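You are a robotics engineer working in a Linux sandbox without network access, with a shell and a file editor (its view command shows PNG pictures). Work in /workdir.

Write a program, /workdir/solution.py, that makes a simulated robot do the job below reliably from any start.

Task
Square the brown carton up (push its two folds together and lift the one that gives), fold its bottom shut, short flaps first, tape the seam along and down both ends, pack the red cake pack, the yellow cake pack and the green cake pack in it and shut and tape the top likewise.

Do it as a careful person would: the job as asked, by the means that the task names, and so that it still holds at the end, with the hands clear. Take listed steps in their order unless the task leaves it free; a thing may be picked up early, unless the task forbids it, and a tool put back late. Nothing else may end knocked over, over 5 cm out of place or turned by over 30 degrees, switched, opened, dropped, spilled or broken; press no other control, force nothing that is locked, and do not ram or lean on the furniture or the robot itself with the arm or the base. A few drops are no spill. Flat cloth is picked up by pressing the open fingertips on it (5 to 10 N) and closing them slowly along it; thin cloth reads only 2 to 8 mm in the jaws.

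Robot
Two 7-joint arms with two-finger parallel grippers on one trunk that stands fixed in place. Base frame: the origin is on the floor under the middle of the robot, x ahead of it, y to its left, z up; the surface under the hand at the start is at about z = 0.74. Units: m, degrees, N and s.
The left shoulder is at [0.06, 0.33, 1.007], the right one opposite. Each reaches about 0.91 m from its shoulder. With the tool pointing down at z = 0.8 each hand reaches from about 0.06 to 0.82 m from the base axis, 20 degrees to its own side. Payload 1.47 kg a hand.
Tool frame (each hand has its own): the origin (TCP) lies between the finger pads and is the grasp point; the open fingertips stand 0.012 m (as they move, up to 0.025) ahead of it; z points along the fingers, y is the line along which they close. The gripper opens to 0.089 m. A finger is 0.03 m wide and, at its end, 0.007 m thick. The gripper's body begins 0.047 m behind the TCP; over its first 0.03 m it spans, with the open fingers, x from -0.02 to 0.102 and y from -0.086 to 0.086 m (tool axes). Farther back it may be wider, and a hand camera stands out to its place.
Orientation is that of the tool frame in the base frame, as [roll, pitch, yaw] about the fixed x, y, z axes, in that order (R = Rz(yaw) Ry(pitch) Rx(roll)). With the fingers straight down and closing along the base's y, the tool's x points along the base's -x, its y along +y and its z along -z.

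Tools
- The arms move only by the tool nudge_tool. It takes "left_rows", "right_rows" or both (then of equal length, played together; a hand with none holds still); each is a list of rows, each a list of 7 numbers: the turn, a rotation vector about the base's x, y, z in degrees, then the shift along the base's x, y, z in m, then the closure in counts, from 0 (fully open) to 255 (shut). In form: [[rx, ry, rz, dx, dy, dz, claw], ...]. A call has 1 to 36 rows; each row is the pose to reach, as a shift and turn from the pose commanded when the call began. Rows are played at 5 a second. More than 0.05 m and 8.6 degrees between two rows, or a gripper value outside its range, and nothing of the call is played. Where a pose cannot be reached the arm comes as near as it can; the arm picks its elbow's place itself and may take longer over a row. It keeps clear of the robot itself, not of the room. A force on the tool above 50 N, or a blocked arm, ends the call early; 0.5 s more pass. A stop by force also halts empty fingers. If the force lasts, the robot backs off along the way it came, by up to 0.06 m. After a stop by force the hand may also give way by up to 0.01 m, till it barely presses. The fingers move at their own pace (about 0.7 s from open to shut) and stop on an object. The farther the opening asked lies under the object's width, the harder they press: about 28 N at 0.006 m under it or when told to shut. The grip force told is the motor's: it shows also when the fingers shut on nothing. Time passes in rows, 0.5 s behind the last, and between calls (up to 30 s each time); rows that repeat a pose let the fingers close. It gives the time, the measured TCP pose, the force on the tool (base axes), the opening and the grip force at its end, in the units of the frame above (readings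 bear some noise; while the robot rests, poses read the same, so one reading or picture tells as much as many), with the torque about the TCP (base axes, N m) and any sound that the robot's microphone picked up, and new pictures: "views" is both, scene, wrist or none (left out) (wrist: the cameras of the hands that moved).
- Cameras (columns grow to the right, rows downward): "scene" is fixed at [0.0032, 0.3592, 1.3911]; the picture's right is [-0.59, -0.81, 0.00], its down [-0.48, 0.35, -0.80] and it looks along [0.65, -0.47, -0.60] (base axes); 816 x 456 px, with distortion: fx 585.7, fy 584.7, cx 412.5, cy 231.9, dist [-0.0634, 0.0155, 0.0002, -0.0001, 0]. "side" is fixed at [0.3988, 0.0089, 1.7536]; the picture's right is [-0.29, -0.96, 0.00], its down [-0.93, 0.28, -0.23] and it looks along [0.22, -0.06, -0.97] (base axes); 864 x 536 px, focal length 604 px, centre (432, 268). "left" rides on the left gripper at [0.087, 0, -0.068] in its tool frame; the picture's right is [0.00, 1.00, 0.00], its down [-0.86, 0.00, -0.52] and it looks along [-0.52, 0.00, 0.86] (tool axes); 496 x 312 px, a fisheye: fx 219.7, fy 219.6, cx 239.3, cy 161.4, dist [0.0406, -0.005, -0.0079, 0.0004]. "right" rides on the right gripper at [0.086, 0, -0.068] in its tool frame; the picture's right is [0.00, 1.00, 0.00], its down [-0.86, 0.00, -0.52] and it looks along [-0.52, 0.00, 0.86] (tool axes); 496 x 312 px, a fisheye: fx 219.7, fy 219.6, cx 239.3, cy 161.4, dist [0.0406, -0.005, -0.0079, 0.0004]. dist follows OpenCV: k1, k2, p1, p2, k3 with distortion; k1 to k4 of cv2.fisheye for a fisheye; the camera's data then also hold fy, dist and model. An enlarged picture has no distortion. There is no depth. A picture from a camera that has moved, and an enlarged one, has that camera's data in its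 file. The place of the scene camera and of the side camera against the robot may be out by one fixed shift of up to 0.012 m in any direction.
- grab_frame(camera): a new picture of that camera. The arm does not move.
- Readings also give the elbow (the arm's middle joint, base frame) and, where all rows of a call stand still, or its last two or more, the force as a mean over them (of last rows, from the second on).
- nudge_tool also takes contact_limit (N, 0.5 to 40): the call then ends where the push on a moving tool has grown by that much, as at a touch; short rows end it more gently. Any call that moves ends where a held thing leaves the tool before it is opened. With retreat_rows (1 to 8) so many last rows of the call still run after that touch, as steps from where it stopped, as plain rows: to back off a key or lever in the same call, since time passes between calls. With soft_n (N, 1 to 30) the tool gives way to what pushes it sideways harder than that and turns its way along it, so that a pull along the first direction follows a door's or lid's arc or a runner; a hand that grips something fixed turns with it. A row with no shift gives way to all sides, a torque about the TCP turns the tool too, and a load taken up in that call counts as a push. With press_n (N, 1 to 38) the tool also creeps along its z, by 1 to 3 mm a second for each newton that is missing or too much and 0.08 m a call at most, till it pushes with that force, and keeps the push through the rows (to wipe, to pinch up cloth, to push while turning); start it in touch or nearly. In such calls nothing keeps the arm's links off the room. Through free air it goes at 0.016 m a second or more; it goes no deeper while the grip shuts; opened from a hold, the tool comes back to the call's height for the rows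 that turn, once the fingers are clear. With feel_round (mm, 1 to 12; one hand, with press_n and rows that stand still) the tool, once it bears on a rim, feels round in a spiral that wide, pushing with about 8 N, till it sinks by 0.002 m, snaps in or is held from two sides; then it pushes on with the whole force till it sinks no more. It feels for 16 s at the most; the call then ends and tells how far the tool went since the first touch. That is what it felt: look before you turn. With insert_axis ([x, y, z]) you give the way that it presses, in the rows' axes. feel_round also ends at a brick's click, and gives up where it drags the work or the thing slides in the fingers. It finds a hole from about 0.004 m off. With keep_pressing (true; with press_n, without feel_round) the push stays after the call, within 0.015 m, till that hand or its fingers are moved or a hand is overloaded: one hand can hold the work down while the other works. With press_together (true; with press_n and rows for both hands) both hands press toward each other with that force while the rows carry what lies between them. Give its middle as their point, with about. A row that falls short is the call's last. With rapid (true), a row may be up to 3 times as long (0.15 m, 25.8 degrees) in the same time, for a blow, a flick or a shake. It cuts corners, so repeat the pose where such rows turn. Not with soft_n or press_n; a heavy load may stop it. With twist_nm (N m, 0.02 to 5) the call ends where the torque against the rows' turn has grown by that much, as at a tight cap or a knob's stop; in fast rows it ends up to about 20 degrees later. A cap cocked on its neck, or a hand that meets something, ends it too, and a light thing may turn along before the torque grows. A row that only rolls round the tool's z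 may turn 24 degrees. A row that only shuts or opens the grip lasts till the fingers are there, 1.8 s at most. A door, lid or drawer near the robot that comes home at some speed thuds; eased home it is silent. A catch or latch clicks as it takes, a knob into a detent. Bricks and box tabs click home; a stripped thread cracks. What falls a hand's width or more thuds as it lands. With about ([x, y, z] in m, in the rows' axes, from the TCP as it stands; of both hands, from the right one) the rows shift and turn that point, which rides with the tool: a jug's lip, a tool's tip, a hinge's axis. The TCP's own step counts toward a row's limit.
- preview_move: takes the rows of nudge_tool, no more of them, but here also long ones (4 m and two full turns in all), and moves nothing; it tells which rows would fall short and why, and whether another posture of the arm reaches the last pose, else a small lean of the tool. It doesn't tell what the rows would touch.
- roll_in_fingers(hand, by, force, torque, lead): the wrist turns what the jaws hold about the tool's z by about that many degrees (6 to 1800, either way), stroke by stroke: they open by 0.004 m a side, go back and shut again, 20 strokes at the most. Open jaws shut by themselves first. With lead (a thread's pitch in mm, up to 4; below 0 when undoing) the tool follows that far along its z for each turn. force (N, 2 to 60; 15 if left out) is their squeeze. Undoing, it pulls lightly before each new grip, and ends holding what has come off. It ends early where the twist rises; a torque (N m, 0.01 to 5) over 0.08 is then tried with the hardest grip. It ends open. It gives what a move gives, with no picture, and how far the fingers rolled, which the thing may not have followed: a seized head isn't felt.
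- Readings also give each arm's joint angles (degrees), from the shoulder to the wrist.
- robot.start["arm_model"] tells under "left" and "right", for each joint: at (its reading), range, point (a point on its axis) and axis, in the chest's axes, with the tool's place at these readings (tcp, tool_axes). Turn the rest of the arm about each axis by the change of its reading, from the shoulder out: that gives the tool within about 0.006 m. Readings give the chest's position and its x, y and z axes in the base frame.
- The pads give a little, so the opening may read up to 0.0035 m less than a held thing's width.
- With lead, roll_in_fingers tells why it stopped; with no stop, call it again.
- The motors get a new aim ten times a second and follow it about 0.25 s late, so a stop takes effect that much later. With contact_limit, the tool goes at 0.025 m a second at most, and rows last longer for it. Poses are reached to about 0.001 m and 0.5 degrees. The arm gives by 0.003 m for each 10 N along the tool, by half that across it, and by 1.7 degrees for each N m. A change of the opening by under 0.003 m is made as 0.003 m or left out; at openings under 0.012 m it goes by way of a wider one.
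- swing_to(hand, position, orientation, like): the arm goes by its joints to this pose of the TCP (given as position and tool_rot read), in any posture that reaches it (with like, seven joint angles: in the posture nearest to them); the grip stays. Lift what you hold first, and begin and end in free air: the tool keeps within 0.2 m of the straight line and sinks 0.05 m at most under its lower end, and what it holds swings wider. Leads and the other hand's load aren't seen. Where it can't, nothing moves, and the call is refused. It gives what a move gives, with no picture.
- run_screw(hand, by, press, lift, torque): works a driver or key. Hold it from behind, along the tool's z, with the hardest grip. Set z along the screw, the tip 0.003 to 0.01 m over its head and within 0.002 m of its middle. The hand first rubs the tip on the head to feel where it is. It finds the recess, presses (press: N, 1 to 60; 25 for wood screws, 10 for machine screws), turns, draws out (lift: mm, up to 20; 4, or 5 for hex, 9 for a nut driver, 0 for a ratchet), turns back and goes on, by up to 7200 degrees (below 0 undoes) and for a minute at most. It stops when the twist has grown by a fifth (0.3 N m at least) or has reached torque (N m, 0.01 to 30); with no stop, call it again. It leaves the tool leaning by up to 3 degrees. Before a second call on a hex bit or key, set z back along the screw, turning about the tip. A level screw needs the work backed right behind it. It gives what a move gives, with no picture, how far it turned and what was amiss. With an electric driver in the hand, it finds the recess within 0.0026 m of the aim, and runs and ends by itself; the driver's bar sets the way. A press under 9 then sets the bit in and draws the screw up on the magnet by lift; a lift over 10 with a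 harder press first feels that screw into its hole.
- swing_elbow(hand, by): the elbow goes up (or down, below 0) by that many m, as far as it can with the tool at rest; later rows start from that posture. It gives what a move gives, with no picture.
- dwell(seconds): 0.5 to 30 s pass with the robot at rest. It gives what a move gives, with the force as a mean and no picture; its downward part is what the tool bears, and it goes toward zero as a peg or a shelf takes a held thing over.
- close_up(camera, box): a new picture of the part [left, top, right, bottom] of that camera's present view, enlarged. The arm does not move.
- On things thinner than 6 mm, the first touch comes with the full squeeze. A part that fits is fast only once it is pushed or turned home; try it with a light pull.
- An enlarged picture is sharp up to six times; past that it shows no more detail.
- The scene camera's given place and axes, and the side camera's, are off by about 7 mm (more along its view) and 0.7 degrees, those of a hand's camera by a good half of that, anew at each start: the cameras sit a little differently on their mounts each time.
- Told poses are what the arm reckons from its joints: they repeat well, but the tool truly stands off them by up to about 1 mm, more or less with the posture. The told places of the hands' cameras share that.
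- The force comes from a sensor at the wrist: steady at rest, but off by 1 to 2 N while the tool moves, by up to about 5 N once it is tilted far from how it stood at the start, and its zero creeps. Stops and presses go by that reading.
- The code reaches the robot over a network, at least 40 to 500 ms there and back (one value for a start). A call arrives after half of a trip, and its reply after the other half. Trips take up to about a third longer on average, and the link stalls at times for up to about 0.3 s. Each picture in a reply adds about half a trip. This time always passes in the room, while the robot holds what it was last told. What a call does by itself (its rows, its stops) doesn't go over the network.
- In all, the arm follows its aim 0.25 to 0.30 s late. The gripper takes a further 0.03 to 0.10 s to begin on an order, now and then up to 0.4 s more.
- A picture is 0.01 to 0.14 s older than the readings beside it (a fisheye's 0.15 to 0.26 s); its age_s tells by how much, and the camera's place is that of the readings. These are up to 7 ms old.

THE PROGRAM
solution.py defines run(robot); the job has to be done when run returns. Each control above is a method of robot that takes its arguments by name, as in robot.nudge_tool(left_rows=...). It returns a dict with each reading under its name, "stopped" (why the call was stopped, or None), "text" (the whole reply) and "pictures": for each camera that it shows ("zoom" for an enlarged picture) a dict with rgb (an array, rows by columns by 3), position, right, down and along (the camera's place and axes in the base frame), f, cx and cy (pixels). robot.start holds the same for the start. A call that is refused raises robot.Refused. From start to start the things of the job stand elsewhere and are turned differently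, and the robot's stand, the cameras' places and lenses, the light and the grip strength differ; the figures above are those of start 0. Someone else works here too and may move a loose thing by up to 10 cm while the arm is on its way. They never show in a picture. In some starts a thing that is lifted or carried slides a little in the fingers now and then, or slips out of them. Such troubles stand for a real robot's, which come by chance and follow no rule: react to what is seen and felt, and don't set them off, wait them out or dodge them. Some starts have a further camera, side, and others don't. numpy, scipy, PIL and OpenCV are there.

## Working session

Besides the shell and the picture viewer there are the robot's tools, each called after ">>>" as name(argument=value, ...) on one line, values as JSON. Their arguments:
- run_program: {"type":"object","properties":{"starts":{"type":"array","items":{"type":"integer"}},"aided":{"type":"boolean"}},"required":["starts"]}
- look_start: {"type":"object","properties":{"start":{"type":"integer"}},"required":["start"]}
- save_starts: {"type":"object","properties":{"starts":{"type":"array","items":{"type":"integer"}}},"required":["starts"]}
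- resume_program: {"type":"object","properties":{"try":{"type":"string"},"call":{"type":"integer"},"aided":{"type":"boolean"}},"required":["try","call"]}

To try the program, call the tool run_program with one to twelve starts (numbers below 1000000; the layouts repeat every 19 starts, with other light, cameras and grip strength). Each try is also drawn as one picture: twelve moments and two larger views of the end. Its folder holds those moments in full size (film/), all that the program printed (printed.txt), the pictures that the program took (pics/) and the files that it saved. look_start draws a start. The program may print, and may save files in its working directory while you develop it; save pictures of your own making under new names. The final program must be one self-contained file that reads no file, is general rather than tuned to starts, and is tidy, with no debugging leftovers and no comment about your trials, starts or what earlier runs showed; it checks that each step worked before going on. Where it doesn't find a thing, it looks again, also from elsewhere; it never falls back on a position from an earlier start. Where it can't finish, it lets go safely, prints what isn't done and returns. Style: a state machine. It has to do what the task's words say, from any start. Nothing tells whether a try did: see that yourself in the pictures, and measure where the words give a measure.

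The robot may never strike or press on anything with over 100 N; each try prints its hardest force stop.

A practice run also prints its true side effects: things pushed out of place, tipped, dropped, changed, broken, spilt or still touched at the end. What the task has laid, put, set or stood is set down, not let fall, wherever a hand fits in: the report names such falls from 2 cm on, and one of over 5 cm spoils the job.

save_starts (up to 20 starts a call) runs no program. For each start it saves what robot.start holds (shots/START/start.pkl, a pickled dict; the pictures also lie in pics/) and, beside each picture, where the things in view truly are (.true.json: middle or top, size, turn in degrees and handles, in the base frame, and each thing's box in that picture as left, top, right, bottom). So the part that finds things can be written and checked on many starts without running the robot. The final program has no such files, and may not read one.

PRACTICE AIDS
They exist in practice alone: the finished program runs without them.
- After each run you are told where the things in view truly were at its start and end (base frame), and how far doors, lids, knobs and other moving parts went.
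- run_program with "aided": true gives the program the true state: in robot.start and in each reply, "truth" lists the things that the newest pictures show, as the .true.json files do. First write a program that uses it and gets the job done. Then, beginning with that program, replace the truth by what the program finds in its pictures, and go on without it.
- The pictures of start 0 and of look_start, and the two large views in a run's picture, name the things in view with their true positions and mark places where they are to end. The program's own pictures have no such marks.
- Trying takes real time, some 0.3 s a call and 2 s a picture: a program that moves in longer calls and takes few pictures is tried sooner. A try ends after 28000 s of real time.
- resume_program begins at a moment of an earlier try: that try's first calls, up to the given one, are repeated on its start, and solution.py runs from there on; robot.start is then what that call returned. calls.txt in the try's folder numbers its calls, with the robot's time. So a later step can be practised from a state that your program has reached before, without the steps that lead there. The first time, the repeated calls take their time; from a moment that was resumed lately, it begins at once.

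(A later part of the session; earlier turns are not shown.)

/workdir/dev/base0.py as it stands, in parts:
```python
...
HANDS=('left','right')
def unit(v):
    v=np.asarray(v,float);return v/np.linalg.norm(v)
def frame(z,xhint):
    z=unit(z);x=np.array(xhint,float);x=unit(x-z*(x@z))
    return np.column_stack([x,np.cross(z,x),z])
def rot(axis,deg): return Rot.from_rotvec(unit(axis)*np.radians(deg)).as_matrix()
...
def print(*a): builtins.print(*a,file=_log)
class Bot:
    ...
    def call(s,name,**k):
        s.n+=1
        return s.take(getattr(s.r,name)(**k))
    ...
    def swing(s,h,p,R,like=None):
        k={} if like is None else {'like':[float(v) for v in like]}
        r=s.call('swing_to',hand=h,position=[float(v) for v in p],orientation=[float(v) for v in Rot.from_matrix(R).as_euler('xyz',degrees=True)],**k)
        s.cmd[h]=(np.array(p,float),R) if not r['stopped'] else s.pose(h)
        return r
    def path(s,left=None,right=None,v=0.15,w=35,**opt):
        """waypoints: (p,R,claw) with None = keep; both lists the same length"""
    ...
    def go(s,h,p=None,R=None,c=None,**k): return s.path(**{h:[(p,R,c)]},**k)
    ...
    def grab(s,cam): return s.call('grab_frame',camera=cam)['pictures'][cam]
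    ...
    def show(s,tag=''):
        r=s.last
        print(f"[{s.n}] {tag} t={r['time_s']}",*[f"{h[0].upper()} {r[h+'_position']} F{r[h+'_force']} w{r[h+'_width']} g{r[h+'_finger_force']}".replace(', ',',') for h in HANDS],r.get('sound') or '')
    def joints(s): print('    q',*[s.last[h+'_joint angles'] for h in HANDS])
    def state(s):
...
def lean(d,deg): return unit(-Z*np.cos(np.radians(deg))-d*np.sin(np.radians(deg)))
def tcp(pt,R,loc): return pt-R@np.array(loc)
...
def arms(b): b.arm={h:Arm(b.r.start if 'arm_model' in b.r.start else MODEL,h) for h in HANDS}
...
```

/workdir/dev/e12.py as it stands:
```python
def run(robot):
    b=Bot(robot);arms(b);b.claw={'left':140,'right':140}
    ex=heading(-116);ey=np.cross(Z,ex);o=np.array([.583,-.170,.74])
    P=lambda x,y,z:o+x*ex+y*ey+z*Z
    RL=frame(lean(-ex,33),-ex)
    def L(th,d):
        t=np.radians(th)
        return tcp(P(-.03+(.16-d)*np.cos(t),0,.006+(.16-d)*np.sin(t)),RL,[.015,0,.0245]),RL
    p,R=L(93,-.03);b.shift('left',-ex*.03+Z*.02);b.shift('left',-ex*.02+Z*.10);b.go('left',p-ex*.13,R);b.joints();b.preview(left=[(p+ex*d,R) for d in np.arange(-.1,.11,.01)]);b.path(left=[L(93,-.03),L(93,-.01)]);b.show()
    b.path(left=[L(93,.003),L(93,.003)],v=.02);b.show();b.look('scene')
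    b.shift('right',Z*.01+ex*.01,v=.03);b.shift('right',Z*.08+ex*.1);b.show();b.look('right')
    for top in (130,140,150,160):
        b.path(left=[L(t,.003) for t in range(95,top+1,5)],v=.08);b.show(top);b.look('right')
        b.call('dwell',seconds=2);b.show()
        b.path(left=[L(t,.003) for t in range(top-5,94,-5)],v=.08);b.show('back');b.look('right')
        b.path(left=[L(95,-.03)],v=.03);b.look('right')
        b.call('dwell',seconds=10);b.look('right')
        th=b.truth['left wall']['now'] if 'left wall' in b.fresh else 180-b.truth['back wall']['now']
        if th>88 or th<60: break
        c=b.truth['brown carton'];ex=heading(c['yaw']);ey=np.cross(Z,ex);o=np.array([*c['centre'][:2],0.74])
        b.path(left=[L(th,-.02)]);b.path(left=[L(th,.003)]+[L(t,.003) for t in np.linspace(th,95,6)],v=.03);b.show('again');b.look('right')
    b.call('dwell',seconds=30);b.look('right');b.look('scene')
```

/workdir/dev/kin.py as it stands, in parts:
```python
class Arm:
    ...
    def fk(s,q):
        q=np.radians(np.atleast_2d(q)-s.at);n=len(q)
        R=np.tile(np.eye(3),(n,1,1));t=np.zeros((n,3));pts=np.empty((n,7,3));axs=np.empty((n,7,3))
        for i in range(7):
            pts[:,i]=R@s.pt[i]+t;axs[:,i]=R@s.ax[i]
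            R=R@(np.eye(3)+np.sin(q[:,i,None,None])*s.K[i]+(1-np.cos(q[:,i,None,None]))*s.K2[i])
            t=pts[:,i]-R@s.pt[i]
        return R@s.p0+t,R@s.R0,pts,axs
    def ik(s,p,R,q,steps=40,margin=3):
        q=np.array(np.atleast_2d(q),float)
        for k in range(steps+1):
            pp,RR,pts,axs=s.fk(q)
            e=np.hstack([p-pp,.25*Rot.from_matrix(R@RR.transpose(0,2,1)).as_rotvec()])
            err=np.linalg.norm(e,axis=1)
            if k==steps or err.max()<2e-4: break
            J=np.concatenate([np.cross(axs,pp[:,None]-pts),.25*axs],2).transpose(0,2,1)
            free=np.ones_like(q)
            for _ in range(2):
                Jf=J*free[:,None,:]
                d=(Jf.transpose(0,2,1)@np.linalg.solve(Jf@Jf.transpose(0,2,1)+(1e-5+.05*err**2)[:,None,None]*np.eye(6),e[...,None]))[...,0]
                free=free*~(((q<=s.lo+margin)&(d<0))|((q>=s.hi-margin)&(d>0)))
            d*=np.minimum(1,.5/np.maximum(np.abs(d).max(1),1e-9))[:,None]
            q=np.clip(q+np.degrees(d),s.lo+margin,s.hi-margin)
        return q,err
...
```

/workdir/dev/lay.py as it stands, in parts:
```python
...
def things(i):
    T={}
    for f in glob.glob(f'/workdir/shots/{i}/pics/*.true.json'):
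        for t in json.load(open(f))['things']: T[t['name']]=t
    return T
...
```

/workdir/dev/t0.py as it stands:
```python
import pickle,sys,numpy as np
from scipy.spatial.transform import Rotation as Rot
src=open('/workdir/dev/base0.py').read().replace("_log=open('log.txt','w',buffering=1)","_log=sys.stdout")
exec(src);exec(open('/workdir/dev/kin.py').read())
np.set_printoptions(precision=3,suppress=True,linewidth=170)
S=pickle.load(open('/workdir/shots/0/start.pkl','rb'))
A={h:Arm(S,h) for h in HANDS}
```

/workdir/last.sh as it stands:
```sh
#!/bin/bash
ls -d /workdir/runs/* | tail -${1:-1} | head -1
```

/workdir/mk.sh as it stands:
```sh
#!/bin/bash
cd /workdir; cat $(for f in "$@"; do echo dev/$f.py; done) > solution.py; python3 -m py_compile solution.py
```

```bash
cd /workdir
cat > dev/room.py <<'E'
TABLE=.74
def width_of(c): return max(0.,.0888-.000346*c)
def tip_of(c): return np.interp(c,[0,95,140,255],[.012,.022,.0245,.0245])
def hand_balls(c):
    """(x,y,z,r) in the tool frame; the first 6 are the fingers"""
    w=width_of(c)/2;t=tip_of(c)
    yk=np.interp(w,[0,.028,.044],[.036,.061,.070]);bk=np.interp(w,[0,.028,.044],[.052,.057,.068])
    B=[(x,s*(w+.003),t-.008,.008) for x in (-.007,.007) for s in (-1,1)]+[(0,s*(w+.002),t-.035,.015) for s in (-1,1)]
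    B+=[(0,s*yk,-bk,.018) for s in (-1,1)]+[(0,s*(w+yk)/2,-.035,.015) for s in (-1,1)]
    B+=[(0,s*(.053-r),-b,r) for b,r in ((.068,.022),(.098,.029),(.13,.035)) for s in (-1,0,1)]
    B+=[(0,0,-b,.043) for b in (.17,.21,.25)]+[(-.034,0,-.1,.025),(.087,0,-.068,.023),(.058,0,-.105,.018)]
    return np.array(B)
def balls(arm,q,c,held=None):
    p,R,pts,axs=arm.fk(q);B=hand_balls(c)
    if held is not None: B=np.vstack([B,held])
    S,E,W=pts[:,1],pts[:,3],pts[:,5]
    link=[(W,.062),(W+.25*(E-W),.052),(W+.5*(E-W),.055),(W+.75*(E-W),.065),(E,.075),((E+S)/2,.075),((W+p-.247*R[:,:,2])/2,.05)]
    P=np.concatenate([p[:,None]+B[None,:,:3]@R.transpose(0,2,1),np.stack([x for x,_ in link],1)],1)
    return P,np.r_[B[:,3],[r for _,r in link]]
def box(c,R,size): return np.array(c,float),np.array(R,float),np.array(size,float)/2
def gap(P,r,boxes):
    d=np.full(P.shape[:-1],1.)
    for c,R,half in boxes:
        e=np.abs((P-c)@R)-half
        d=np.minimum(d,np.linalg.norm(np.maximum(e,0),axis=-1)+np.minimum(e.max(-1),0))
    return d-r
FIXED=[box([.7,0,.37],np.eye(3),[1,2.4,.74]),box([-.02,0,.6],np.eye(3),[.26,.36,1.2])]
def seeds(h):
    return np.array([[j1,j2,j3,j4,j5,j6,j7] for j1,j2,j3,j4,j5,j6 in ((30,10,0,100,0,70),(0,20,0,100,0,70),(70,-25,-45,115,-20,80),(-20,35,35,95,-25,70),(60,35,-35,95,25,70)) for j7 in (-120,0,120)],float)
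def rate(b,h,cands,boxes,touch=(),held=None,start=None,verbose=True):
    """cands: equally long lists of (p,R,claw); returns scores, start postures, all postures"""
    arm=b.arm[h];q0=seeds(h) if start is None else np.atleast_2d(start);m=len(q0);n=len(cands)
    q=np.tile(q0,(n,1));Q=[];err=0;clear=1.;joint=99.;reach=1.
    for k in range(len(cands[0])):
        p=np.repeat([c[k][0] for c in cands],m,0);R=np.repeat([c[k][1] for c in cands],m,0)
        q,e=arm.ik(p,R,q,6 if k else 30);Q.append(q);err=np.maximum(err,e)
        P,r=balls(arm,q,cands[0][k][2],held)
        d=gap(P,r,boxes);d[:,:6]+=.02
        t=touch[k] if len(touch) else ()
        if len(t): d[:,6:]=np.minimum(d[:,6:],gap(P[:,6:],r[6:],t)+.01)
        clear=np.minimum(clear,d.min(1))
        joint=np.minimum(joint,np.minimum(np.minimum(q-arm.lo,arm.hi-q).min(1),np.abs(q[:,5])+5))
        reach=np.minimum(reach,.649-np.linalg.norm(P[:,-7]-arm.pt[1],axis=1))
    Q=np.array(Q)
    parts=np.stack([clear/.03,(joint-3)/20,reach/.04,1-err/.002],1)
    score=np.minimum(parts,1).min(1)+.1*np.minimum(parts,1.5).sum(1)+.2*(arm.fk(Q[0])[2][:,3,2]-1.2)
    j=score.reshape(n,m).argmax(1)+m*np.arange(n)
    b.parts=parts[j]
    return score[j],Q[:,j].transpose(1,0,2)
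def choose(b,h,options,make,boxes,**k):
    cands=[make(*o) for o in options];s,Q=rate(b,h,cands,boxes,**k);i=int(s.argmax())
    print('  choose',h,options[i],'score',s[i].round(2),'clear/joint/reach/err',b.parts[i].round(2),Q[i,0].round(0),Q[i,-1].round(0))
    return cands[i],Q[i],options[i]
def joints(b,h): return np.array(b.last[h+'_joint angles'],float)
def other(h): return 'left' if h=='right' else 'right'
def travel(b,h,q,claw,boxes,held=None):
    """go to posture q through free air"""
    arm=b.arm[h];p,R,_,_=arm.fk(q);p,R=p[0],R[0];o=other(h)
    Po,ro=balls(b.arm[o],joints(b,o),b.claw[o])
    def free(qa,qb):
        P,r=balls(arm,np.linspace(qa,qb,25),min(claw,b.claw[h]),held)
        d=np.minimum(gap(P,r,boxes),(np.linalg.norm(P[:,:,None]-Po[0],axis=-1)-ro).min(-1)-r).min(1)
        return (d-np.minimum(.04,np.linspace(d[0],d[-1],25)-.01)).min()
    p0,R0=b.cmd[h];q0=joints(b,h);own=unit([-.3,.5 if h=='left' else -.5,0]);best=None
    for ua in (0,.06,.12,.2):
        for ub in (0,.06,.12,.2):
            qa,ea=arm.ik(p0+ua*(Z+own),R0,q0);qb,eb=arm.ik(p+ub*(Z+own),R,q)
            if max(ea[0],eb[0])>.001: continue
            v=min(free(qa[0],qb[0]),free(q0,qa[0]),free(qb[0],q),0)*30-ua-ub
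            if best is None or v>best[0]: best=(v,ua,ub,qb[0])
    v,ua,ub,qb=best
    if v<-ua-ub-1e-9: print('  travel tight',h,round((v+ua+ub)/30,3))
    if ua: b.go(h,p0+ua*(Z+own),v=.24)
    b.swing(h,p+ub*(Z+own),R,qb)
    if ub or claw!=b.claw[h]: b.go(h,p,R,claw,v=.24)
    e=np.abs(joints(b,h)-q).max()
    if e>10: print('  posture off',h,joints(b,h),q.round(0))
def yawR(d): return rot(Z,d)
def room(b,gun=True):
    B=list(FIXED)
    for n,t in b.truth.items():
        if 'pack' in n or n=='leaflet' or (gun and n=='blue tape gun'): B.append(box(t['centre'],yawR(t['yaw']),t['size']))
    return B
def carton_boxes(C,R,bottom=(0,0),top=(0,0)):
    """R columns: length, top, back; flap angles (short,long)"""
    B=[box(C,R,[.216,.0944,.166])]
    for sy,(a,c) in ((-1,bottom),(1,top)):
        for s in (-1,1):
            F=R@rot(Z,s*sy*a);B.append(box(C+R@[s*.1065,sy*.0417,0]+F@[0,sy*.0405,0],F,[.003,.081,.154]))
            F=R@rot(X,-s*sy*c);B.append(box(C+R@[0,sy*.0457,s*.0815]+F@[0,sy*.0405,0],F,[.21,.081,.003]))
    return B
def true_carton(b,cams=('side','scene')):
    T={}
    for c in cams:
        b.grab(c);T.update({n:b.truth[n] for n in b.fresh})
    ang=lambda n:np.radians(b.truth[n]['now'])
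    th=[np.radians(T[n]['now']) for n in ('left wall','right wall') if n in T]+[np.pi-ang(n) for n in ('back wall',) if n in T];th=th[0]
    d=.08*np.array([np.cos(th),0,np.sin(th)]);M={'brown carton':-d-.0015*Z,'back wall':d+.0015*Z,'left wall':-.1065*X,'right wall':.1065*X}
    for w,c,n,hy in (('front',M['brown carton'],Z,.0457),('back',M['back wall'],-Z,.0457),('left',M['left wall'],np.cross(Y,d/.08),.0417),('right',M['right wall'],-np.cross(Y,d/.08),.0417)):
        for e,s in (('bottom',-1),('top',1)):
            k=f'{w} {e} flap'
            if k in T: M[k]=c+s*hy*Y+.0407*(s*Y*np.cos(ang(k))+n*np.sin(ang(k)))
    ks=[k for k in M if k in T];A=np.array([M[k] for k in ks]);Bq=np.array([T[k]['centre'] for k in ks])
    r,res=Rot.align_vectors(Bq-Bq.mean(0),A-A.mean(0));R=r.as_matrix();C=Bq.mean(0)-R@A.mean(0)
    up=R[:,np.abs(R[2]).argmax()]
    print('    true C',C.round(4),'yaw %.1f'%np.degrees(np.arctan2(R[1,0],R[0,0])),'top',R[:,1].round(2),'tilt %.1f'%np.degrees(np.arccos(min(1,abs(up[2])))),'th %.1f'%np.degrees(th),' '.join(''.join(x[0] for x in n.split())+'='+str(T[n]['now']) for n in sorted(T) if 'flap' in n and abs(T[n]['now'])>.5))
    return C,R
def rest_height(R): return np.abs(R[2])@[.108,.1267,.083]
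def roll(b,C,R,turn,C1,yaw1,rest1,boxes,bottom=(0,0),squeeze=.005,grip=(0,0,0)):
    """squeeze the end walls, turn about the length axis by turn, and set down at C1"""
    ex=R[:,0]*(1 if R[1,0]<0 else -1);yaw0=np.degrees(np.arctan2(ex[1],ex[0]));cl=85
    C1=np.array([C1[0],C1[1],TABLE+rest1]);hi=TABLE+.175
    def at(f,z):
        c=C+f*(C1-C);c[2]=z;return c,rot(Z,f*(yaw1-yaw0))@rot(ex,f*turn)
    way=[at(0,C[2]),at(0,C[2]+.02)]+[at(f,np.interp(f,[0,.3,.7,1],[C[2]+.02,hi,hi,C1[2]+.025])) for f in np.linspace(.1,1,10)]+[at(1,C1[2]+.008),at(1,C1[2]-.001)]
    gaps=[(0,.04),(0,.012)]+[(i,-squeeze) for i in range(len(way))]+[(-1,.012),(-1,.04)]
    touch=[carton_boxes(way[i][0],way[i][1]@R,bottom) for i,_ in gaps]
    plan={}
    for h,s in (('left',-1),('right',1)):
        def make(gam,r0,cam):
            t=rot(ex,r0*np.sign(-turn))@Z;z=-s*ex*np.cos(np.radians(gam))-t*np.sin(np.radians(gam));T=frame(z,cam*t)
            pt=s*ex*.108+t*.008+R@grip
            return [(way[i][0]+way[i][1]@(tcp(pt,T,[cam*.015,0,tip_of(cl)])+s*ex*g),way[i][1]@T,cl) for i,g in gaps]
        plan[h]=choose(b,h,[(g,r,c) for g in (25,35,45,55) for r in (15,30,45,60,75) for c in (-1,1)],make,boxes,touch=touch)
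    for h in HANDS: travel(b,h,plan[h][1][0],cl,boxes+touch[0])
    L,Rr=plan['left'][0],plan['right'][0]
    b.path(left=L[1:2],right=Rr[1:2]);b.path(left=L[2:3],right=Rr[2:3],v=.03);b.show('squeezed')
    b.path(left=L[3:8],right=Rr[3:8],v=.1,w=25);b.show('mid');true_carton(b,('scene',))
    b.path(left=L[8:-3],right=Rr[8:-3],v=.1,w=25);b.show('above');true_carton(b,('scene',))
    b.path(left=L[-3:-2],right=Rr[-3:-2],v=.02);b.show('down');b.joints()
    b.path(left=L[-2:-1],right=Rr[-2:-1],v=.03);b.path(left=L[-1:],right=Rr[-1:])
E
python3 - <<'E'
s=open('/workdir/dev/kin.py').read()
s=s.replace("q=np.array(np.atleast_2d(q),float)\n","q=np.array(np.atleast_2d(q),float)\n",1)
open('/workdir/dev/kin.py','w').write(s)
open('/workdir/dev/t0.py','a').write('''exec(open('/workdir/dev/room.py').read())
sys.path.insert(0,'/workdir/dev');from lay import things
class Fake: pass
def fake(i):
    b=Fake();b.arm=A;b.truth={k.replace('brown carton ',''):v for k,v in things(i).items()};return b
''')
E
cat > dev/e13.py <<'E'
def run(robot):
    b=Bot(robot);arms(b);b.claw={'left':140,'right':140}
    b.truth['blue tape gun']=dict(centre=[.66,-.52,.769],yaw=0,size=[.307,.125,.058])
    b.truth['leaflet']=dict(centre=[.95,-.13,.87],yaw=-90,size=[.42,.193,.265])
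    C,R=true_carton(b)
    roll(b,C,R,-90,[.52,-.15],-75,.1267,room(b))
    true_carton(b);b.call('dwell',seconds=5);true_carton(b)
E
./mk.sh base0 kin room e13; python3 - <<'E'
exec(open('/workdir/dev/t0.py').read())
b=fake(0)
class Stop(Exception):pass
def travel(*a): raise Stop
import time;t=time.time()
try: roll(b,np.array([.571,-.195,.823]),yawR(-116),-90,[.52,-.15],-75,.1267,room(b))
except Stop: print(time.time()-t)
print(rot(X,-90)@Y)
E
```

```text
  choose left (45, 30, -1) score 1.53 clear/joint/reach/err [1.34 2.35 2.56 1.  ] [17. 44.  6. 88. 67. 49. 24.] [ 15.  33.  -3. 107.  67.  84. 107.]
  choose right (35, 60, -1) score 1.46 clear/joint/reach/err [1.06 1.16 1.26 1.  ] [-26.  12.  -1. 155. 116.  67. -52.] [-18.  51.   4.  68.  34. 109.  73.]
1.2298054695129395
[ 0.  0. -1.]
```

```bash
cd /workdir; tail -3 runs/021_start0/calls.txt
```

```text
47 141.2 s dwell
48 141.3 s grab_frame
49 141.5 s grab_frame
```

>>> resume_program(try="021_start0", call=49, aided=true)

```text
start 0: the program ran to its end; ended at 172 s after 20 calls; force stops 0; side effects: none; picture: runs/022_start0/film.png
truly, at the start (base frame, m): brown carton middle [0.583, -0.168, 0.742], turned -117.0 degrees; red cake pack middle [0.583, 0.136, 0.759], turned -107.0 degrees; brown carton inside top [0.547, -0.15, 0.823], turned -117.0 degrees; yellow cake pack middle [0.624, 0.28, 0.759], turned -2.0 degrees; green cake pack middle [0.728, 0.133, 0.759], turned 178.0 degrees; brown carton back bottom flap middle [0.433, -0.271, 0.751], turned to 0.0 degrees (shut 90.0, open 0.0); brown carton right bottom flap middle [0.425, -0.295, 0.745], turned to -0.0 degrees (shut 90.0, open 0.0); brown carton front bottom flap middle [0.506, -0.128, 0.742], turned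 to 0.0 degrees (shut 90.0, open 0.0); brown carton back wall middle [0.51, -0.31, 0.751], turned to 178.0 degrees (shut 90.0, open 0.0); brown carton left bottom flap middle [0.521, -0.108, 0.748], turned to 0.0 degrees (shut 90.0, open 0.0); brown carton left wall middle [0.594, -0.145, 0.748], turned to 2.0 degrees (shut 90.0, open 0.0); brown carton back top flap middle [0.587, -0.349, 0.751], turned to 0.0 degrees (shut 90.0, open 0.0); brown carton front top flap middle [0.66, -0.207, 0.742], turned to 0.0 degrees (shut 90.0, open 0.0); brown carton left top flap middle [0.668, -0.183, 0.748], turned to 0.0 degrees (shut 90.0, open 0.0)
truly, at the end (base frame, m): brown carton middle [0.441, -0.171, 0.866], turned -75.0 degrees; red cake pack middle [0.583, 0.136, 0.759], turned -107.0 degrees; brown carton inside top [0.52, -0.15, 0.906], turned -75.0 degrees; yellow cake pack middle [0.624, 0.28, 0.759], turned -2.0 degrees; green cake pack middle [0.728, 0.133, 0.759], turned 178.0 degrees; brown carton right wall middle [0.548, -0.254, 0.866], turned to 89.8 degrees (shut 90.0, open 0.0); brown carton left wall middle [0.493, -0.047, 0.866], turned to 89.8 degrees (shut 90.0, open 0.0); brown carton right bottom flap middle [0.548, -0.254, 0.949], turned to 0.0 degrees (shut 90.0, open 0.0); brown carton left bottom flap middle [0.493, -0.047, 0.949], turned to -0.0 degrees (shut 90.0, open 0.0); brown carton left top flap middle [0.493, -0.047, 0.784], turned to -0.0 degrees (shut 90.0, open 0.0); brown carton right top flap middle [0.548, -0.254, 0.784], turned to 0.0 degrees (shut 90.0, open 0.0); brown carton back wall middle [0.599, -0.129, 0.866], turned to 90.2 degrees (shut 90.0, open 0.0); brown carton back bottom flap middle [0.599, -0.129, 0.953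], turned to 0.0 degrees (shut 90.0, open 0.0); brown carton front bottom flap middle [0.441, -0.171, 0.953], turned to 0.1 degrees (shut 90.0, open 0.0); brown carton back top flap middle [0.599, -0.129, 0.78], turned to 0.0 degrees (shut 90.0, open 0.0); brown carton front top flap middle [0.441, -0.171, 0.78], turned to 0.1 degrees (shut 90.0, open 0.0)
truly, parts that move: brown carton back bottom flap turns from 90 (shut) to 0 (open) degrees: 0 at the start, 0 to 0 on the way, 0 at the end; brown carton right bottom flap turns from 90 (shut) to 0 (open) degrees: -0 at the start, -0 to -0 on the way, 0 at the end; brown carton front bottom flap turns from 90 (shut) to 0 (open) degrees: 0 at the start, 0 to 0.1 on the way, 0.1 at the end; brown carton back wall turns from 90 (shut) to 0 (open) degrees: 178 at the start, 45 to 178 on the way, 90.2 at the end; brown carton left bottom flap turns from 90 (shut) to 0 (open) degrees: 0 at the start, 0 to 0 on the way, -0 at the end; brown carton left wall turns from 90 (shut) to 0 (open) degrees: 2 at the start, 2 to 135 on the way, 89.8 at the end; brown carton back top flap turns from 90 (shut) to 0 (open) degrees: 0 at the start, 0 to 0.1 on the way, 0 at the end; brown carton front top flap turns from 90 (shut) to 0 (open) degrees: 0 at the start, 0 to 0.1 on the way, 0.1 at the end
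```

```bash
cd /workdir; cat $(./last.sh)/log.txt | cut -c1-300
```

```text
    true C [ 0.5702 -0.1961  0.8236] yaw -116.0 top [ 0.9  -0.44 -0.  ] tilt 0.0 th 88.9 
  choose left (45, 30, -1) score 1.53 clear/joint/reach/err [1.34 2.34 2.57 1.  ] [17. 44.  6. 89. 67. 49. 24.] [ 15.  33.  -3. 107.  67.  84. 107.]
  choose right (45, 60, -1) score 1.38 clear/joint/reach/err [1.28 0.92 1.19 1.  ] [-18.   5.  -1. 160. 132.  58. -55.] [-14.  49.   2.  67.  28. 107.  73.]
[8] squeezed t=154.5 L [0.6243,-0.0729,0.8345] F[3.1,5.0,0.6] w0.06 g0.8 R [0.503,-0.3118,0.8298] F[-2.9,-5.9,2.1] w0.06 g0.5 
[9] mid t=157.5 L [0.5751,-0.0457,0.9274] F[1.5,7.7,0.1] w0.0583 g1.0 R [0.5239,-0.309,0.927] F[-0.6,-8.2,-0.2] w0.06 g0.4 
    true C [ 0.552  -0.1774  0.915 ] yaw -99.9 top [ 0.79 -0.14 -0.59] tilt 36.3 th 89.8 
[11] above t=161.0 L [0.4981,-0.019,0.8806] F[-1.4,8.2,0.2] w0.0588 g1.2 R [0.561,-0.2797,0.886] F[3.4,-9.3,-0.7] w0.06 g1.3 
    true C [ 0.5213 -0.1508  0.8733] yaw -75.7 top [-0. -0. -1.] tilt 0.3 th 90.1 
[13] down t=162.4 L [0.4977,-0.0193,0.8725] F[-2.0,8.3,2.9] w0.0588 g1.5 R [0.5608,-0.28,0.8779] F[3.2,-10.0,1.5] w0.06 g1.3 
    q [15.0, 36.1, 1.0, 101.5, 68.3, 81.0, 110.0] [-10.1, 44.2, 0.8, 75.3, 30.4, 102.8, 74.2]
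    true C [ 0.5202 -0.1503  0.8663] yaw -75.0 top [ 0.  0. -1.] tilt 0.0 th 89.8 
    true C [ 0.5202 -0.1503  0.8663] yaw -75.0 top [ 0.  0. -1.] tilt 0.0 th 89.8 
```

```bash
cd /workdir
cat > dev/fold.py <<'E'
def on_plane(pt,m,T,c):
    """TCP that puts the fingertips' end, centred over pt, against the plane through pt with normal m"""
    w=width_of(c)/2+.007
    return pt+m*(.015*abs(m@T[:,0])+w*abs(m@T[:,1]))-T[:,2]*tip_of(c)
def flap_pose(H,n,a,r,T,c,off=0):
    t=np.radians(a);u=Z*np.cos(t)+n*np.sin(t);m=-n*np.cos(t)+Z*np.sin(t)
    return on_plane(H+r*u+m*(.0015+off),m,T,c),T,c
def upright(C,R):
    ex=R[:,0]*(1 if R[1,0]<0 else -1);ex[2]=0;ex=unit(ex);ec=np.cross(Z,ex)
    return ex,ec,np.column_stack([ex,Z,-ec])
E
cat > dev/e14.py <<'E'
def scene0(b):
    b.truth.setdefault('blue tape gun',dict(centre=[.66,-.52,.769],yaw=0,size=[.307,.125,.058]))
    b.truth.setdefault('leaflet',dict(centre=[.95,-.13,.87],yaw=-90,size=[.42,.193,.265]))
def short_plan(b,C,R,angles):
    ex,ec,U=upright(C,R);cl=225;plan={}
    for h,s in (('left',-1),('right',1)):
        n=-s*ex;H=C+s*ex*.1065+Z*.0417
        def at(l0,l1,cam,dc,a):
            T=frame(lean(-n,np.interp(a,[60,130],[l0,l1])),rot(Z,cam)@-n)
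            return flap_pose(H+ec*dc,n,a,.062,T,cl)
        touch=[carton_boxes(C,U,(0,0),(min(a,179)+8,0))+[box(C+Z*.3,U,[.002,.6,.6])] for a in angles]
        for t in touch: t[0]=box(C+s*ex*.1065,U,[.003,.085,.166])
        _,Q,o=choose(b,h,[(l0,l1,cam,dc) for l0 in (20,30,40) for l1 in (10,20,30) for cam in (0,-30,30,-60,60,90,-90) for dc in (0,-.025,.025)],lambda *o:[at(*o,a) for a in angles],room(b),touch=touch)
        plan[h]=(Q,[at(*o,a) for a in range(-20,171,5)])
    return plan,lambda h,a:plan[h][1][(a+20)//5]
def run(robot):
    b=Bot(robot);arms(b);scene0(b)
    C,R=true_carton(b)
    plan,at=short_plan(b,C,R,[-15,0,30,60,90,110,130])
    for h in HANDS: travel(b,h,plan[h][0][0],225,room(b)+carton_boxes(C,R))
    def both(angles,**k): b.path(left=[at('left',a) for a in angles],right=[at('right',a) for a in angles],**k)
    for top,wait in ((45,0),(90,0),(120,0),(120,0),(120,20),(135,0),(150,0)):
        both(range(-10,top-29,10),v=.1);b.show(top-30);true_carton(b,('side',))
        both([top-20,top-10,top,top,top],v=.1);b.show(top);true_carton(b,('side',))
        if wait: b.call('dwell',seconds=wait);b.show('waited')
        both(range(top-10,-11,-10),v=.1);C,R=true_carton(b,('side',))
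    b.call('dwell',seconds=20);true_carton(b)
E
./mk.sh base0 kin room fold e14; python3 - <<'E'
exec(open('/workdir/dev/t0.py').read());exec(open('/workdir/dev/fold.py').read());exec(open('/workdir/dev/e14.py').read())
b=fake(0);scene0(b)
short_plan(b,np.array([.5202,-.1503,.8663]),yawR(-75)@rot(X,-90),[-15,0,30,60,90,110,130])
E
tail -1 runs/022_start0/calls.txt
```

```text
  choose left (30, 20, 0, 0) score 1.52 clear/joint/reach/err [1.04 1.74 4.12 1.  ] [ 20.  -1.  13. 124.  33.  39. 116.] [ 30.  21.  12. 107.  12.  36. 137.]
  choose right (20, 20, 0, 0) score 1.52 clear/joint/reach/err [1.04 2.93 3.77 1.  ] [-30.  11.  28. 103.  15.  74.  68.] [-24.  12.  32. 117.  16.  57.  74.]
69 172.3 s grab_frame
```

>>> resume_program(try="022_start0", call=69, aided=true)

```text
start 0: the program ran to its end; ended at 278 s after 52 calls; force stops 0; side effects: none; picture: runs/023_start0/film.png
truly, at the start (base frame, m): brown carton middle [0.583, -0.168, 0.742], turned -117.0 degrees; red cake pack middle [0.583, 0.136, 0.759], turned -107.0 degrees; brown carton inside top [0.547, -0.15, 0.823], turned -117.0 degrees; yellow cake pack middle [0.624, 0.28, 0.759], turned -2.0 degrees; green cake pack middle [0.728, 0.133, 0.759], turned 178.0 degrees; brown carton back bottom flap middle [0.433, -0.271, 0.751], turned to 0.0 degrees (shut 90.0, open 0.0); brown carton right bottom flap middle [0.425, -0.295, 0.745], turned to -0.0 degrees (shut 90.0, open 0.0); brown carton front bottom flap middle [0.506, -0.128, 0.742], turned to 0.0 degrees (shut 90.0, open 0.0); brown carton back wall middle [0.51, -0.31, 0.751], turned to 178.0 degrees (shut 90.0, open 0.0); brown carton left bottom flap middle [0.521, -0.108, 0.748], turned to 0.0 degrees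 (shut 90.0, open 0.0); brown carton left wall middle [0.594, -0.145, 0.748], turned to 2.0 degrees (shut 90.0, open 0.0); brown carton back top flap middle [0.587, -0.349, 0.751], turned to 0.0 degrees (shut 90.0, open 0.0); brown carton front top flap middle [0.66, -0.207, 0.742], turned to 0.0 degrees (shut 90.0, open 0.0); brown carton left top flap middle [0.668, -0.183, 0.748], turned to 0.0 degrees (shut 90.0, open 0.0)
truly, at the end (base frame, m): brown carton middle [0.439, -0.169, 0.866], turned -74.0 degrees; red cake pack middle [0.583, 0.136, 0.759], turned -107.0 degrees; brown carton inside top [0.518, -0.147, 0.906], turned -74.0 degrees; yellow cake pack middle [0.624, 0.28, 0.759], turned -2.0 degrees; green cake pack middle [0.728, 0.133, 0.759], turned 178.0 degrees; brown carton left bottom flap middle [0.5, -0.085, 0.915], turned to 80.9 degrees (shut 90.0, open 0.0); brown carton right bottom flap middle [0.537, -0.212, 0.913], turned to 83.4 degrees (shut 90.0, open 0.0); brown carton left wall middle [0.49, -0.046, 0.866], turned to 88.7 degrees (shut 90.0, open 0.0); brown carton right wall middle [0.547, -0.251, 0.866], turned to 88.7 degrees (shut 90.0, open 0.0); brown carton back bottom flap middle [0.598, -0.128, 0.953], turned to 0.0 degrees (shut 90.0, open 0.0); brown carton front bottom flap middle [0.439, -0.169, 0.953], turned to 0.1 degrees (shut 90.0, open 0.0); brown carton back wall middle [0.598, -0.128, 0.866], turned to 91.3 degrees (shut 90.0, open 0.0); brown carton left top flap middle [0.49, -0.046, 0.784], turned to -0.0 degrees (shut 90.0, open 0.0); brown carton right top flap middle [0.547, -0.252, 0.784], turned to 0.0 degrees (shut 90.0, open 0.0); brown carton back top flap middle [0.597, -0.128, 0.78], turned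 to 0.3 degrees (shut 90.0, open 0.0); brown carton front top flap middle [0.44, -0.169, 0.78], turned to 1.0 degrees (shut 90.0, open 0.0)
truly, parts that move: brown carton back bottom flap turns from 90 (shut) to 0 (open) degrees: 0 at the start, 0 to 0 on the way, 0 at the end; brown carton right bottom flap turns from 90 (shut) to 0 (open) degrees: -0 at the start, -0 to 150.8 on the way, 83.4 at the end; brown carton front bottom flap turns from 90 (shut) to 0 (open) degrees: 0 at the start, 0 to 0.1 on the way, 0.1 at the end; brown carton back wall turns from 90 (shut) to 0 (open) degrees: 178 at the start, 90 to 178 on the way, 91.3 at the end; brown carton left bottom flap turns from 90 (shut) to 0 (open) degrees: 0 at the start, 0 to 146 on the way, 80.9 at the end; brown carton left wall turns from 90 (shut) to 0 (open) degrees: 2 at the start, 2 to 90.1 on the way, 88.7 at the end; brown carton back top flap turns from 90 (shut) to 0 (open) degrees: 0 at the start, 0 to 0.7 on the way, 0.3 at the end; brown carton front top flap turns from 90 (shut) to 0 (open) degrees: 0 at the start, 0 to 1 on the way, 1 at the end
```

```bash
cd /workdir; cat $(./last.sh)/log.txt | cut -c1-300
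```

```text
    true C [ 0.5202 -0.1503  0.8663] yaw -75.0 top [ 0.  0. -1.] tilt 0.0 th 89.8 
  choose left (30, 20, 0, 0) score 1.52 clear/joint/reach/err [1.04 1.74 4.12 1.  ] [ 20.  -1.  13. 124.  33.  39. 116.] [ 30.  21.  12. 107.  12.  36. 137.]
  choose right (20, 20, 0, 0) score 1.52 clear/joint/reach/err [1.04 2.99 3.75 1.  ] [-10.  10.   7. 103.  18.  75.  66.] [ -4.  10.  11. 117.  21.  58.  70.]
[7] 15 t=182.5 L [0.4888,-0.0325,0.9921] F[-0.4,3.0,-0.5] w0.0101 g0.1 R [0.5511,-0.2661,0.994] F[1.1,-3.1,-0.5] w0.0103 g0.4 
    true C [ 0.52   -0.1496  0.8689] yaw -75.3 top [-0.  0. -1.] tilt 0.2 th 89.7 lbf=10.6 rbf=10.2
[9] 45 t=184.3 L [0.4999,-0.0737,0.9778] F[0.3,1.5,1.7] w0.0101 g0.1 R [0.5406,-0.2264,0.9815] F[1.4,-3.2,0.9] w0.0103 g0.0 
    true C [ 0.518  -0.1434  0.8663] yaw -74.9 top [ 0. -0. -1.] tilt 0.0 th 89.7 lbf=48.1 rbf=40.4
    true C [ 0.5175 -0.1422  0.8663] yaw -75.0 top [-0. -0. -1.] tilt 0.0 th 89.7 lbf=22.4 rbf=17.9
[13] 60 t=188.6 L [0.504,-0.0854,0.9632] F[-0.5,3.5,2.3] w0.0101 g0.1 R [0.5376,-0.213,0.9674] F[1.2,-3.3,1.6] w0.0103 g0.0 
    true C [ 0.519  -0.1451  0.8663] yaw -74.8 top [ 0.  0. -1.] tilt 0.0 th 89.6 lbf=61.1 rbf=57.6
[15] 90 t=190.4 L [0.5067,-0.0971,0.9409] F[0.3,2.1,3.3] w0.0101 g0.1 R [0.5349,-0.2021,0.941] F[1.3,-3.1,3.9] w0.0103 g0.0 
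    true C [ 0.5191 -0.1451  0.8663] yaw -74.8 top [-0. -0. -1.] tilt 0.0 th 89.6 btf=0.6 lbf=87.2 rbf=86.9
    true C [ 0.518  -0.1451  0.8663] yaw -74.7 top [ 0.  0. -1.] tilt 0.0 th 89.5 ftf=0.8 lbf=44.5 rbf=44.2
[19] 90 t=196.2 L [0.5065,-0.0973,0.9394] F[0.5,0.9,3.6] w0.0101 g0.0 R [0.5347,-0.2021,0.9403] F[0.6,-2.5,3.9] w0.0103 g0.0 
    true C [ 0.5191 -0.146   0.8663] yaw -74.7 top [ 0.  0. -1.] tilt 0.0 th 89.4 ftf=0.6 lbf=89.2 rbf=88.3
[21] 120 t=198.0 L [0.5064,-0.098,0.9137] F[0.2,-0.2,3.5] w0.0101 g0.0 R [0.5345,-0.2019,0.9134] F[1.3,0.2,3.8] w0.0103 g0.1 
    true C [ 0.5194 -0.1459  0.8663] yaw -74.7 top [-0. -0. -1.] tilt 0.0 th 89.4 lbf=115.1 rbf=120.3
    true C [ 0.519  -0.146   0.8663] yaw -74.7 top [-0. -0. -1.] tilt 0.0 th 89.4 ftf=0.8 lbf=60.3 rbf=63.2
[25] 90 t=204.5 L [0.506,-0.097,0.9388] F[0.0,0.4,1.8] w0.0101 g0.1 R [0.5338,-0.2009,0.9386] F[0.6,-0.6,1.9] w0.0103 g0.0 
    true C [ 0.5191 -0.1473  0.8663] yaw -74.6 top [ 0.  0. -1.] tilt 0.1 th 89.1 ftf=0.8 lbf=89.3 rbf=90.4
[27] 120 t=206.3 L [0.5066,-0.0973,0.9132] F[0.5,0.0,3.2] w0.0101 g0.2 R [0.5346,-0.2031,0.9124] F[-0.2,-0.1,3.6] w0.0103 g0.0 
    true C [ 0.5197 -0.1473  0.8663] yaw -74.6 top [-0.  0. -1.] tilt 0.0 th 89.1 btf=0.6 lbf=116.2 rbf=120.7
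    true C [ 0.5191 -0.1477  0.8663] yaw -74.5 top [-0. -0. -1.] tilt 0.1 th 88.9 ftf=0.9 lbf=64.0 rbf=66.7
[31] 90 t=212.8 L [0.5064,-0.0967,0.9393] F[0.4,0.7,1.4] w0.0101 g0.0 R [0.5339,-0.2004,0.9382] F[0.7,-0.9,1.4] w0.0103 g0.0 
    true C [ 0.5195 -0.1477  0.8664] yaw -74.5 top [-0. -0. -1.] tilt 0.1 th 88.9 ftf=0.9 lbf=89.1 rbf=90.8
[33] 120 t=214.6 L [0.5063,-0.0973,0.9131] F[0.6,-0.6,3.0] w0.0101 g0.1 R [0.5346,-0.2025,0.9126] F[0.1,-0.4,3.5] w0.0103 g0.0 
    true C [ 0.5195 -0.1477  0.8664] yaw -74.5 top [ 0. -0. -1.] tilt 0.0 th 88.8 ftf=0.7 lbf=116.7 rbf=120.4
[35] waited t=235.4 L [0.5063,-0.0972,0.9129] F[0.7,-0.6,2.8] w0.0101 g0.1 R [0.5346,-0.2025,0.9125] F[0.2,-0.3,3.3] w0.0103 g0.0 
    true C [ 0.519  -0.1478  0.8663] yaw -74.6 top [-0. -0. -1.] tilt 0.1 th 88.9 ftf=1.0 lbf=70.4 rbf=72.5
[38] 105 t=241.9 L [0.5065,-0.098,0.9292] F[0.3,0.3,1.7] w0.0101 g0.1 R [0.5332,-0.2002,0.9299] F[-0.2,-0.3,1.9] w0.0103 g0.0 
    true C [ 0.5195 -0.148   0.8663] yaw -74.6 top [-0. -0. -1.] tilt 0.0 th 88.8 ftf=0.9 lbf=99.7 rbf=100.9
[40] 135 t=243.7 L [0.5051,-0.0924,0.8995] F[1.6,-1.4,2.1] w0.0101 g0.1 R [0.5358,-0.2073,0.8987] F[-0.1,0.4,2.6] w0.0103 g0.0 
    true C [ 0.5199 -0.1477  0.8663] yaw -74.4 top [-0. -0. -1.] tilt 0.1 th 88.7 btf=0.7 lbf=131.3 rbf=135.2
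    true C [ 0.519  -0.148   0.8663] yaw -74.4 top [-0. -0. -1.] tilt 0.0 th 88.7 ftf=1.0 lbf=74.4 rbf=76.7
[44] 120 t=251.0 L [0.5063,-0.0969,0.9123] F[0.2,0.2,2.6] w0.0101 g0.0 R [0.5344,-0.2019,0.9121] F[-0.2,0.3,2.2] w0.0103 g0.1 
    true C [ 0.5192 -0.148   0.8663] yaw -74.5 top [ 0. -0. -1.] tilt 0.0 th 88.7 ftf=0.9 lbf=117.6 rbf=120.3
[46] 150 t=252.8 L [0.5023,-0.0831,0.8874] F[1.2,-1.5,2.7] w0.0101 g0.1 R [0.5384,-0.2173,0.8863] F[0.0,1.3,2.4] w0.0103 g0.0 
    true C [ 0.5192 -0.148   0.8663] yaw -74.5 top [ 0. -0. -1.] tilt 0.1 th 88.7 ftf=0.9 lbf=146.0 rbf=150.8
    true C [ 0.5185 -0.1486  0.8664] yaw -74.4 top [-0. -0. -1.] tilt 0.0 th 88.7 ftf=1.0 lbf=80.9 rbf=83.4
    true C [ 0.5185 -0.1486  0.8664] yaw -74.4 top [-0. -0. -1.] tilt 0.0 th 88.7 ftf=1.0 lbf=80.9 rbf=83.4
```

```bash
cd /workdir
cat >> dev/fold.py <<'E'
def tilt_to(d1,a1,d2,a2): return unit(-Z-d1*np.tan(np.radians(a1))-d2*np.tan(np.radians(a2)))
def hand_boxes(b,h,q,c):
    P,r=balls(b.arm[h],q,c);return [box(p,np.eye(3),[1.7*x]*3) for p,x in zip(P[0],r)]
def edge_pose(H,n,a,T,c):
    t=np.radians(a);u=Z*np.cos(t)+n*np.sin(t)
    face=flap_pose(H,n,a,.062,T,c)[0]
    edge=H+u*(.081-np.interp(a,[0,25,45],[.004,.004,.002]))-T[:,2]*tip_of(c)
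    f=np.interp(a,[40,65],[0,1])
    return edge*(1-f)+face*f,T,c
def long_flaps(b,C,R):
    ex,ec,U=upright(C,R);top=C+Z*.0457;B=room(b)
    def hold(lx,lc,cam,dc):
        T=frame(tilt_to(ex,lx,ec,lc),cam*ec);T=frame(T[:,2],cam*np.cross(T[:,2],ex)*np.sign(np.cross(T[:,2],ex)@ec))
        p=top+ec*dc-T[:,2]*tip_of(0)-Z*(.05*np.sin(np.radians(lx)))
        return [(p-T[:,2]*d,T,0) for d in (.1,.05,-.008)]
    open_=carton_boxes(C,U,(0,0),(115,0))[1:];sweep=[carton_boxes(C,U,(0,0),(115,a))[8] for a in (30,60,90)]
    H,Q,_=choose(b,'right',[(lx,lc,cam,dc) for lx in (0,8) for lc in (0,8,16) for cam in (-1,1) for dc in (.025,.035,.045)],hold,B,touch=[open_,open_,open_+sweep])
    qh=Q[-1]
    angles=[0,0,10,20,30,40,50,60,70,80,90]
    def fold(lc,lx,dx):
        T=frame(tilt_to(-ec,lc,-ex,lx),-ec);T=frame(T[:,2],-np.cross(T[:,2],ex)*np.sign(np.cross(T[:,2],ex)@ec))
        P=[edge_pose(top-ec*.0815+ex*dx,ec,a,T,255) for a in angles];P[0]=(P[0][0]+Z*.025,T,255);return P
    F,Qf,_=choose(b,'left',[(lc,lx,dx) for lc in (20,30,40) for lx in (0,10,20) for dx in (0,-.03)],fold,B+hand_boxes(b,'right',qh,0),touch=[carton_boxes(C,U,(0,0),(100,a))[:9] for a in angles])
    now=carton_boxes(C,U,(0,0),(60,0))
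    travel(b,'left',Qf[0],255,B+now);travel(b,'right',Q[0],0,B+now)
    b.path(right=H[1:],v=.08);b.show('hold');true_carton(b)
    b.path(left=F[1:2],v=.04);b.show('edge');true_carton(b,('scene',))
    for i in (2,4,6,8):
        b.path(left=F[i:i+2],v=.06);b.show(angles[i+1]);true_carton(b,('scene',))
    p,T,_=F[-1];b.path(left=[F[-1],(p-Z*.005,)],v=.04);b.show('pin');true_carton(b,('scene',))
    b.path(right=H[1::-1]);b.show('out');C,R=true_carton(b);ex,ec,U=upright(C,R);top=C+Z*.0457
    angles=[-15,0,15,30,45,60,75,90]
    def push(lc,lx,cam,dx):
        T=frame(tilt_to(ec,lc,ex,lx),rot(Z,cam)@ec)
        return [flap_pose(top+ec*.0815+ex*dx,-ec,a,.064,T,225) for a in angles]
    G,Qg,_=choose(b,'right',[(lc,lx,cam,dx) for lc in (5,15,25) for lx in (0,15,30) for cam in (0,-45,-90,-135,180) for dx in (.02,.05)],push,B+hand_boxes(b,'left',joints(b,'left'),255),touch=[carton_boxes(C,U,(0,0),(90,max(a,0)+8)) for a in angles])
    travel(b,'right',Qg[0],225,B+carton_boxes(C,U,(0,0),(90,0)))
    for i in (1,3,5):
        b.path(right=G[i:i+2],v=.06);b.show(angles[i+1]);true_carton(b,('scene',))
    b.path(right=[G[-1],(G[-1][0]-Z*.004,)],v=.04);b.show('shut');true_carton(b)
    b.call('dwell',seconds=20);b.show()
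    b.path(left=[(p+Z*.07-ec*.05,),(p+Z*.12-ec*.08-ex*.1,)],right=[(G[-1][0]+Z*.07+ec*.03,),(G[-1][0]+Z*.12+ex*.12,)],v=.1);true_carton(b)
E
sed -n '/^def scene0/,/leaflet/p' dev/e14.py >> dev/fold.py
cat > dev/e15.py <<'E'
def run(robot):
    b=Bot(robot);arms(b);scene0(b);b.claw={'left':225,'right':225}
    C,R=true_carton(b)
    long_flaps(b,C,R)
E
./mk.sh base0 kin room fold e15; python3 - <<'E'
exec(open('/workdir/dev/t0.py').read());exec(open('/workdir/dev/fold.py').read())
b=fake(0);scene0(b)
def travel(*a): raise SystemExit
U=upright(np.zeros(3),yawR(-75))[2];print([x[0].round(3) for x in carton_boxes(np.zeros(3),U,(0,0),(115,30))[5:]])
long_flaps(b,np.array([.5202,-.1503,.8663]),yawR(-75)@rot(X,-90))
E
sed -n 88,95p runs/023_start0/calls.txt
```

```text
[array([-0.018,  0.067,  0.025]), array([0.059, 0.016, 0.081]), array([ 0.018, -0.067,  0.025]), array([-0.059, -0.016,  0.081])]
  choose right (0, 0, 1, 0.045) score 1.22 clear/joint/reach/err [0.73 3.03 2.91 0.99] [21. 12. -1. 93.  0. 75.  6.] [ 21.  16.  -1. 106.   0.  59.   6.]
  choose left (40, 20, -0.03) score 0.56 clear/joint/reach/err [0.13 1.88 4.59 1.  ] [ 47.   5.  16. 112. -50.  47. -78.] [ 43.  15.  11. 113. -62.  36. -70.]
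88 196.2 s nudge_tool
89 196.3 s grab_frame
90 198.0 s nudge_tool
91 198.1 s grab_frame
92 201.5 s nudge_tool
93 201.6 s grab_frame
94 204.5 s nudge_tool
95 204.6 s grab_frame
```

```bash
cd /workdir; python3 - <<'E'
s=open('/workdir/dev/room.py').read()
s=s.replace("FIXED=[box([.7,0,.37],np.eye(3),[1,2.4,.74]),box([-.02,0,.6],np.eye(3),[.26,.36,1.2])]","FIXED=[box([.5,0,.37],np.eye(3),[1.6,2.4,.74])]")
s=s.replace("    return cands[i],Q[i],options[i]","""    if b.parts[i][0]<.8:
        w=(1,)
        for j,q in enumerate(Q[i]):
            P,r=balls(b.arm[h],q,cands[i][j][2],k.get('held'))
            for n,x in enumerate(boxes):
                d=gap(P,r,[x])[0];d[:6]+=.02;w=min(w,(d.min().round(3),'pose',j,'ball',int(d.argmin()),'box',n))
            for n,x in enumerate(k['touch'][j] if 'touch' in k else []):
                d=gap(P,r,[x])[0]+.01;d[:6]=1;w=min(w,(d.min().round(3),'pose',j,'ball',int(d.argmin()),'touch',n))
        print('    tight',w)
    return cands[i],Q[i],options[i]""")
open('/workdir/dev/room.py','w').write(s)
s=open('/workdir/dev/fold.py').read()
s=s.replace("touch=[carton_boxes(C,U,(0,0),(100,a))[:9] for a in angles]","touch=[open_[:7]+carton_boxes(C,U,(0,0),(100,a))[8:] for a in angles]")
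open('/workdir/dev/fold.py','w').write(s)
E
./mk.sh base0 kin room fold e15; python3 - <<'E'
exec(open('/workdir/dev/t0.py').read());exec(open('/workdir/dev/fold.py').read())
b=fake(0);scene0(b)
def travel(*a): raise SystemExit
long_flaps(b,np.array([.5202,-.1503,.8663]),yawR(-75)@rot(X,-90))
E
```

```text
  choose right (0, 0, 1, 0.045) score 1.22 clear/joint/reach/err [0.73 3.03 2.91 0.99] [21. 12. -1. 93.  0. 75.  6.] [ 21.  16.  -1. 106.   0.  59.   6.]
    tight (np.float64(0.022), 'pose', 2, 'ball', 15, 'touch', 5)
  choose left (40, 20, -0.03) score 0.56 clear/joint/reach/err [0.13 1.58 4.63 1.  ] [ 78.   5. -17. 112. -47.  45. -80.] [ 73.  16. -22. 114. -52.  30. -75.]
    tight (np.float64(0.004), 'pose', 5, 'ball', 22, 'box', 31)
```

```bash
cd /workdir; python3 - <<'E'
s=open('/workdir/dev/room.py').read()
s=s.replace("def box(c,R,size): return np.array(c,float),np.array(R,float),np.array(size,float)/2","def box(c,R,size,round=0.): return np.array(c,float),np.array(R,float),np.array(size,float)/2,round")
s=s.replace("for c,R,half in boxes:","for c,R,half,round in boxes:").replace("np.minimum(e.max(-1),0))\n    return d-r","np.minimum(e.max(-1),0)-round)\n    return d-r")
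open('/workdir/dev/room.py','w').write(s)
s=open('/workdir/dev/fold.py').read()
s=s.replace("box(p,np.eye(3),[1.7*x]*3)","box(p,np.eye(3),[0,0,0],x)").replace("for lx in (0,10,20) for dx in (0,-.03)","for lx in (0,10,20) for dx in (0,-.03,-.06)")
open('/workdir/dev/fold.py','w').write(s)
E
./mk.sh base0 kin room fold e15; python3 - <<'E'
exec(open('/workdir/dev/t0.py').read());exec(open('/workdir/dev/fold.py').read())
b=fake(0);scene0(b)
def travel(*a): raise SystemExit
long_flaps(b,np.array([.5202,-.1503,.8663]),yawR(-75)@rot(X,-90))
E
```

```text
  choose right (0, 0, 1, 0.045) score 1.22 clear/joint/reach/err [0.73 3.03 2.91 0.99] [21. 12. -1. 93.  0. 75.  6.] [ 21.  16.  -1. 106.   0.  59.   6.]
    tight (np.float64(0.022), 'pose', 2, 'ball', 15, 'touch', 5)
  choose left (40, 20, -0.06) score 1.56 clear/joint/reach/err [1.45 1.96 5.26 1.  ] [ 20.  -0.  40. 118. -49.  45. -79.] [ 19.  12.  35. 119. -68.  37. -67.]
```

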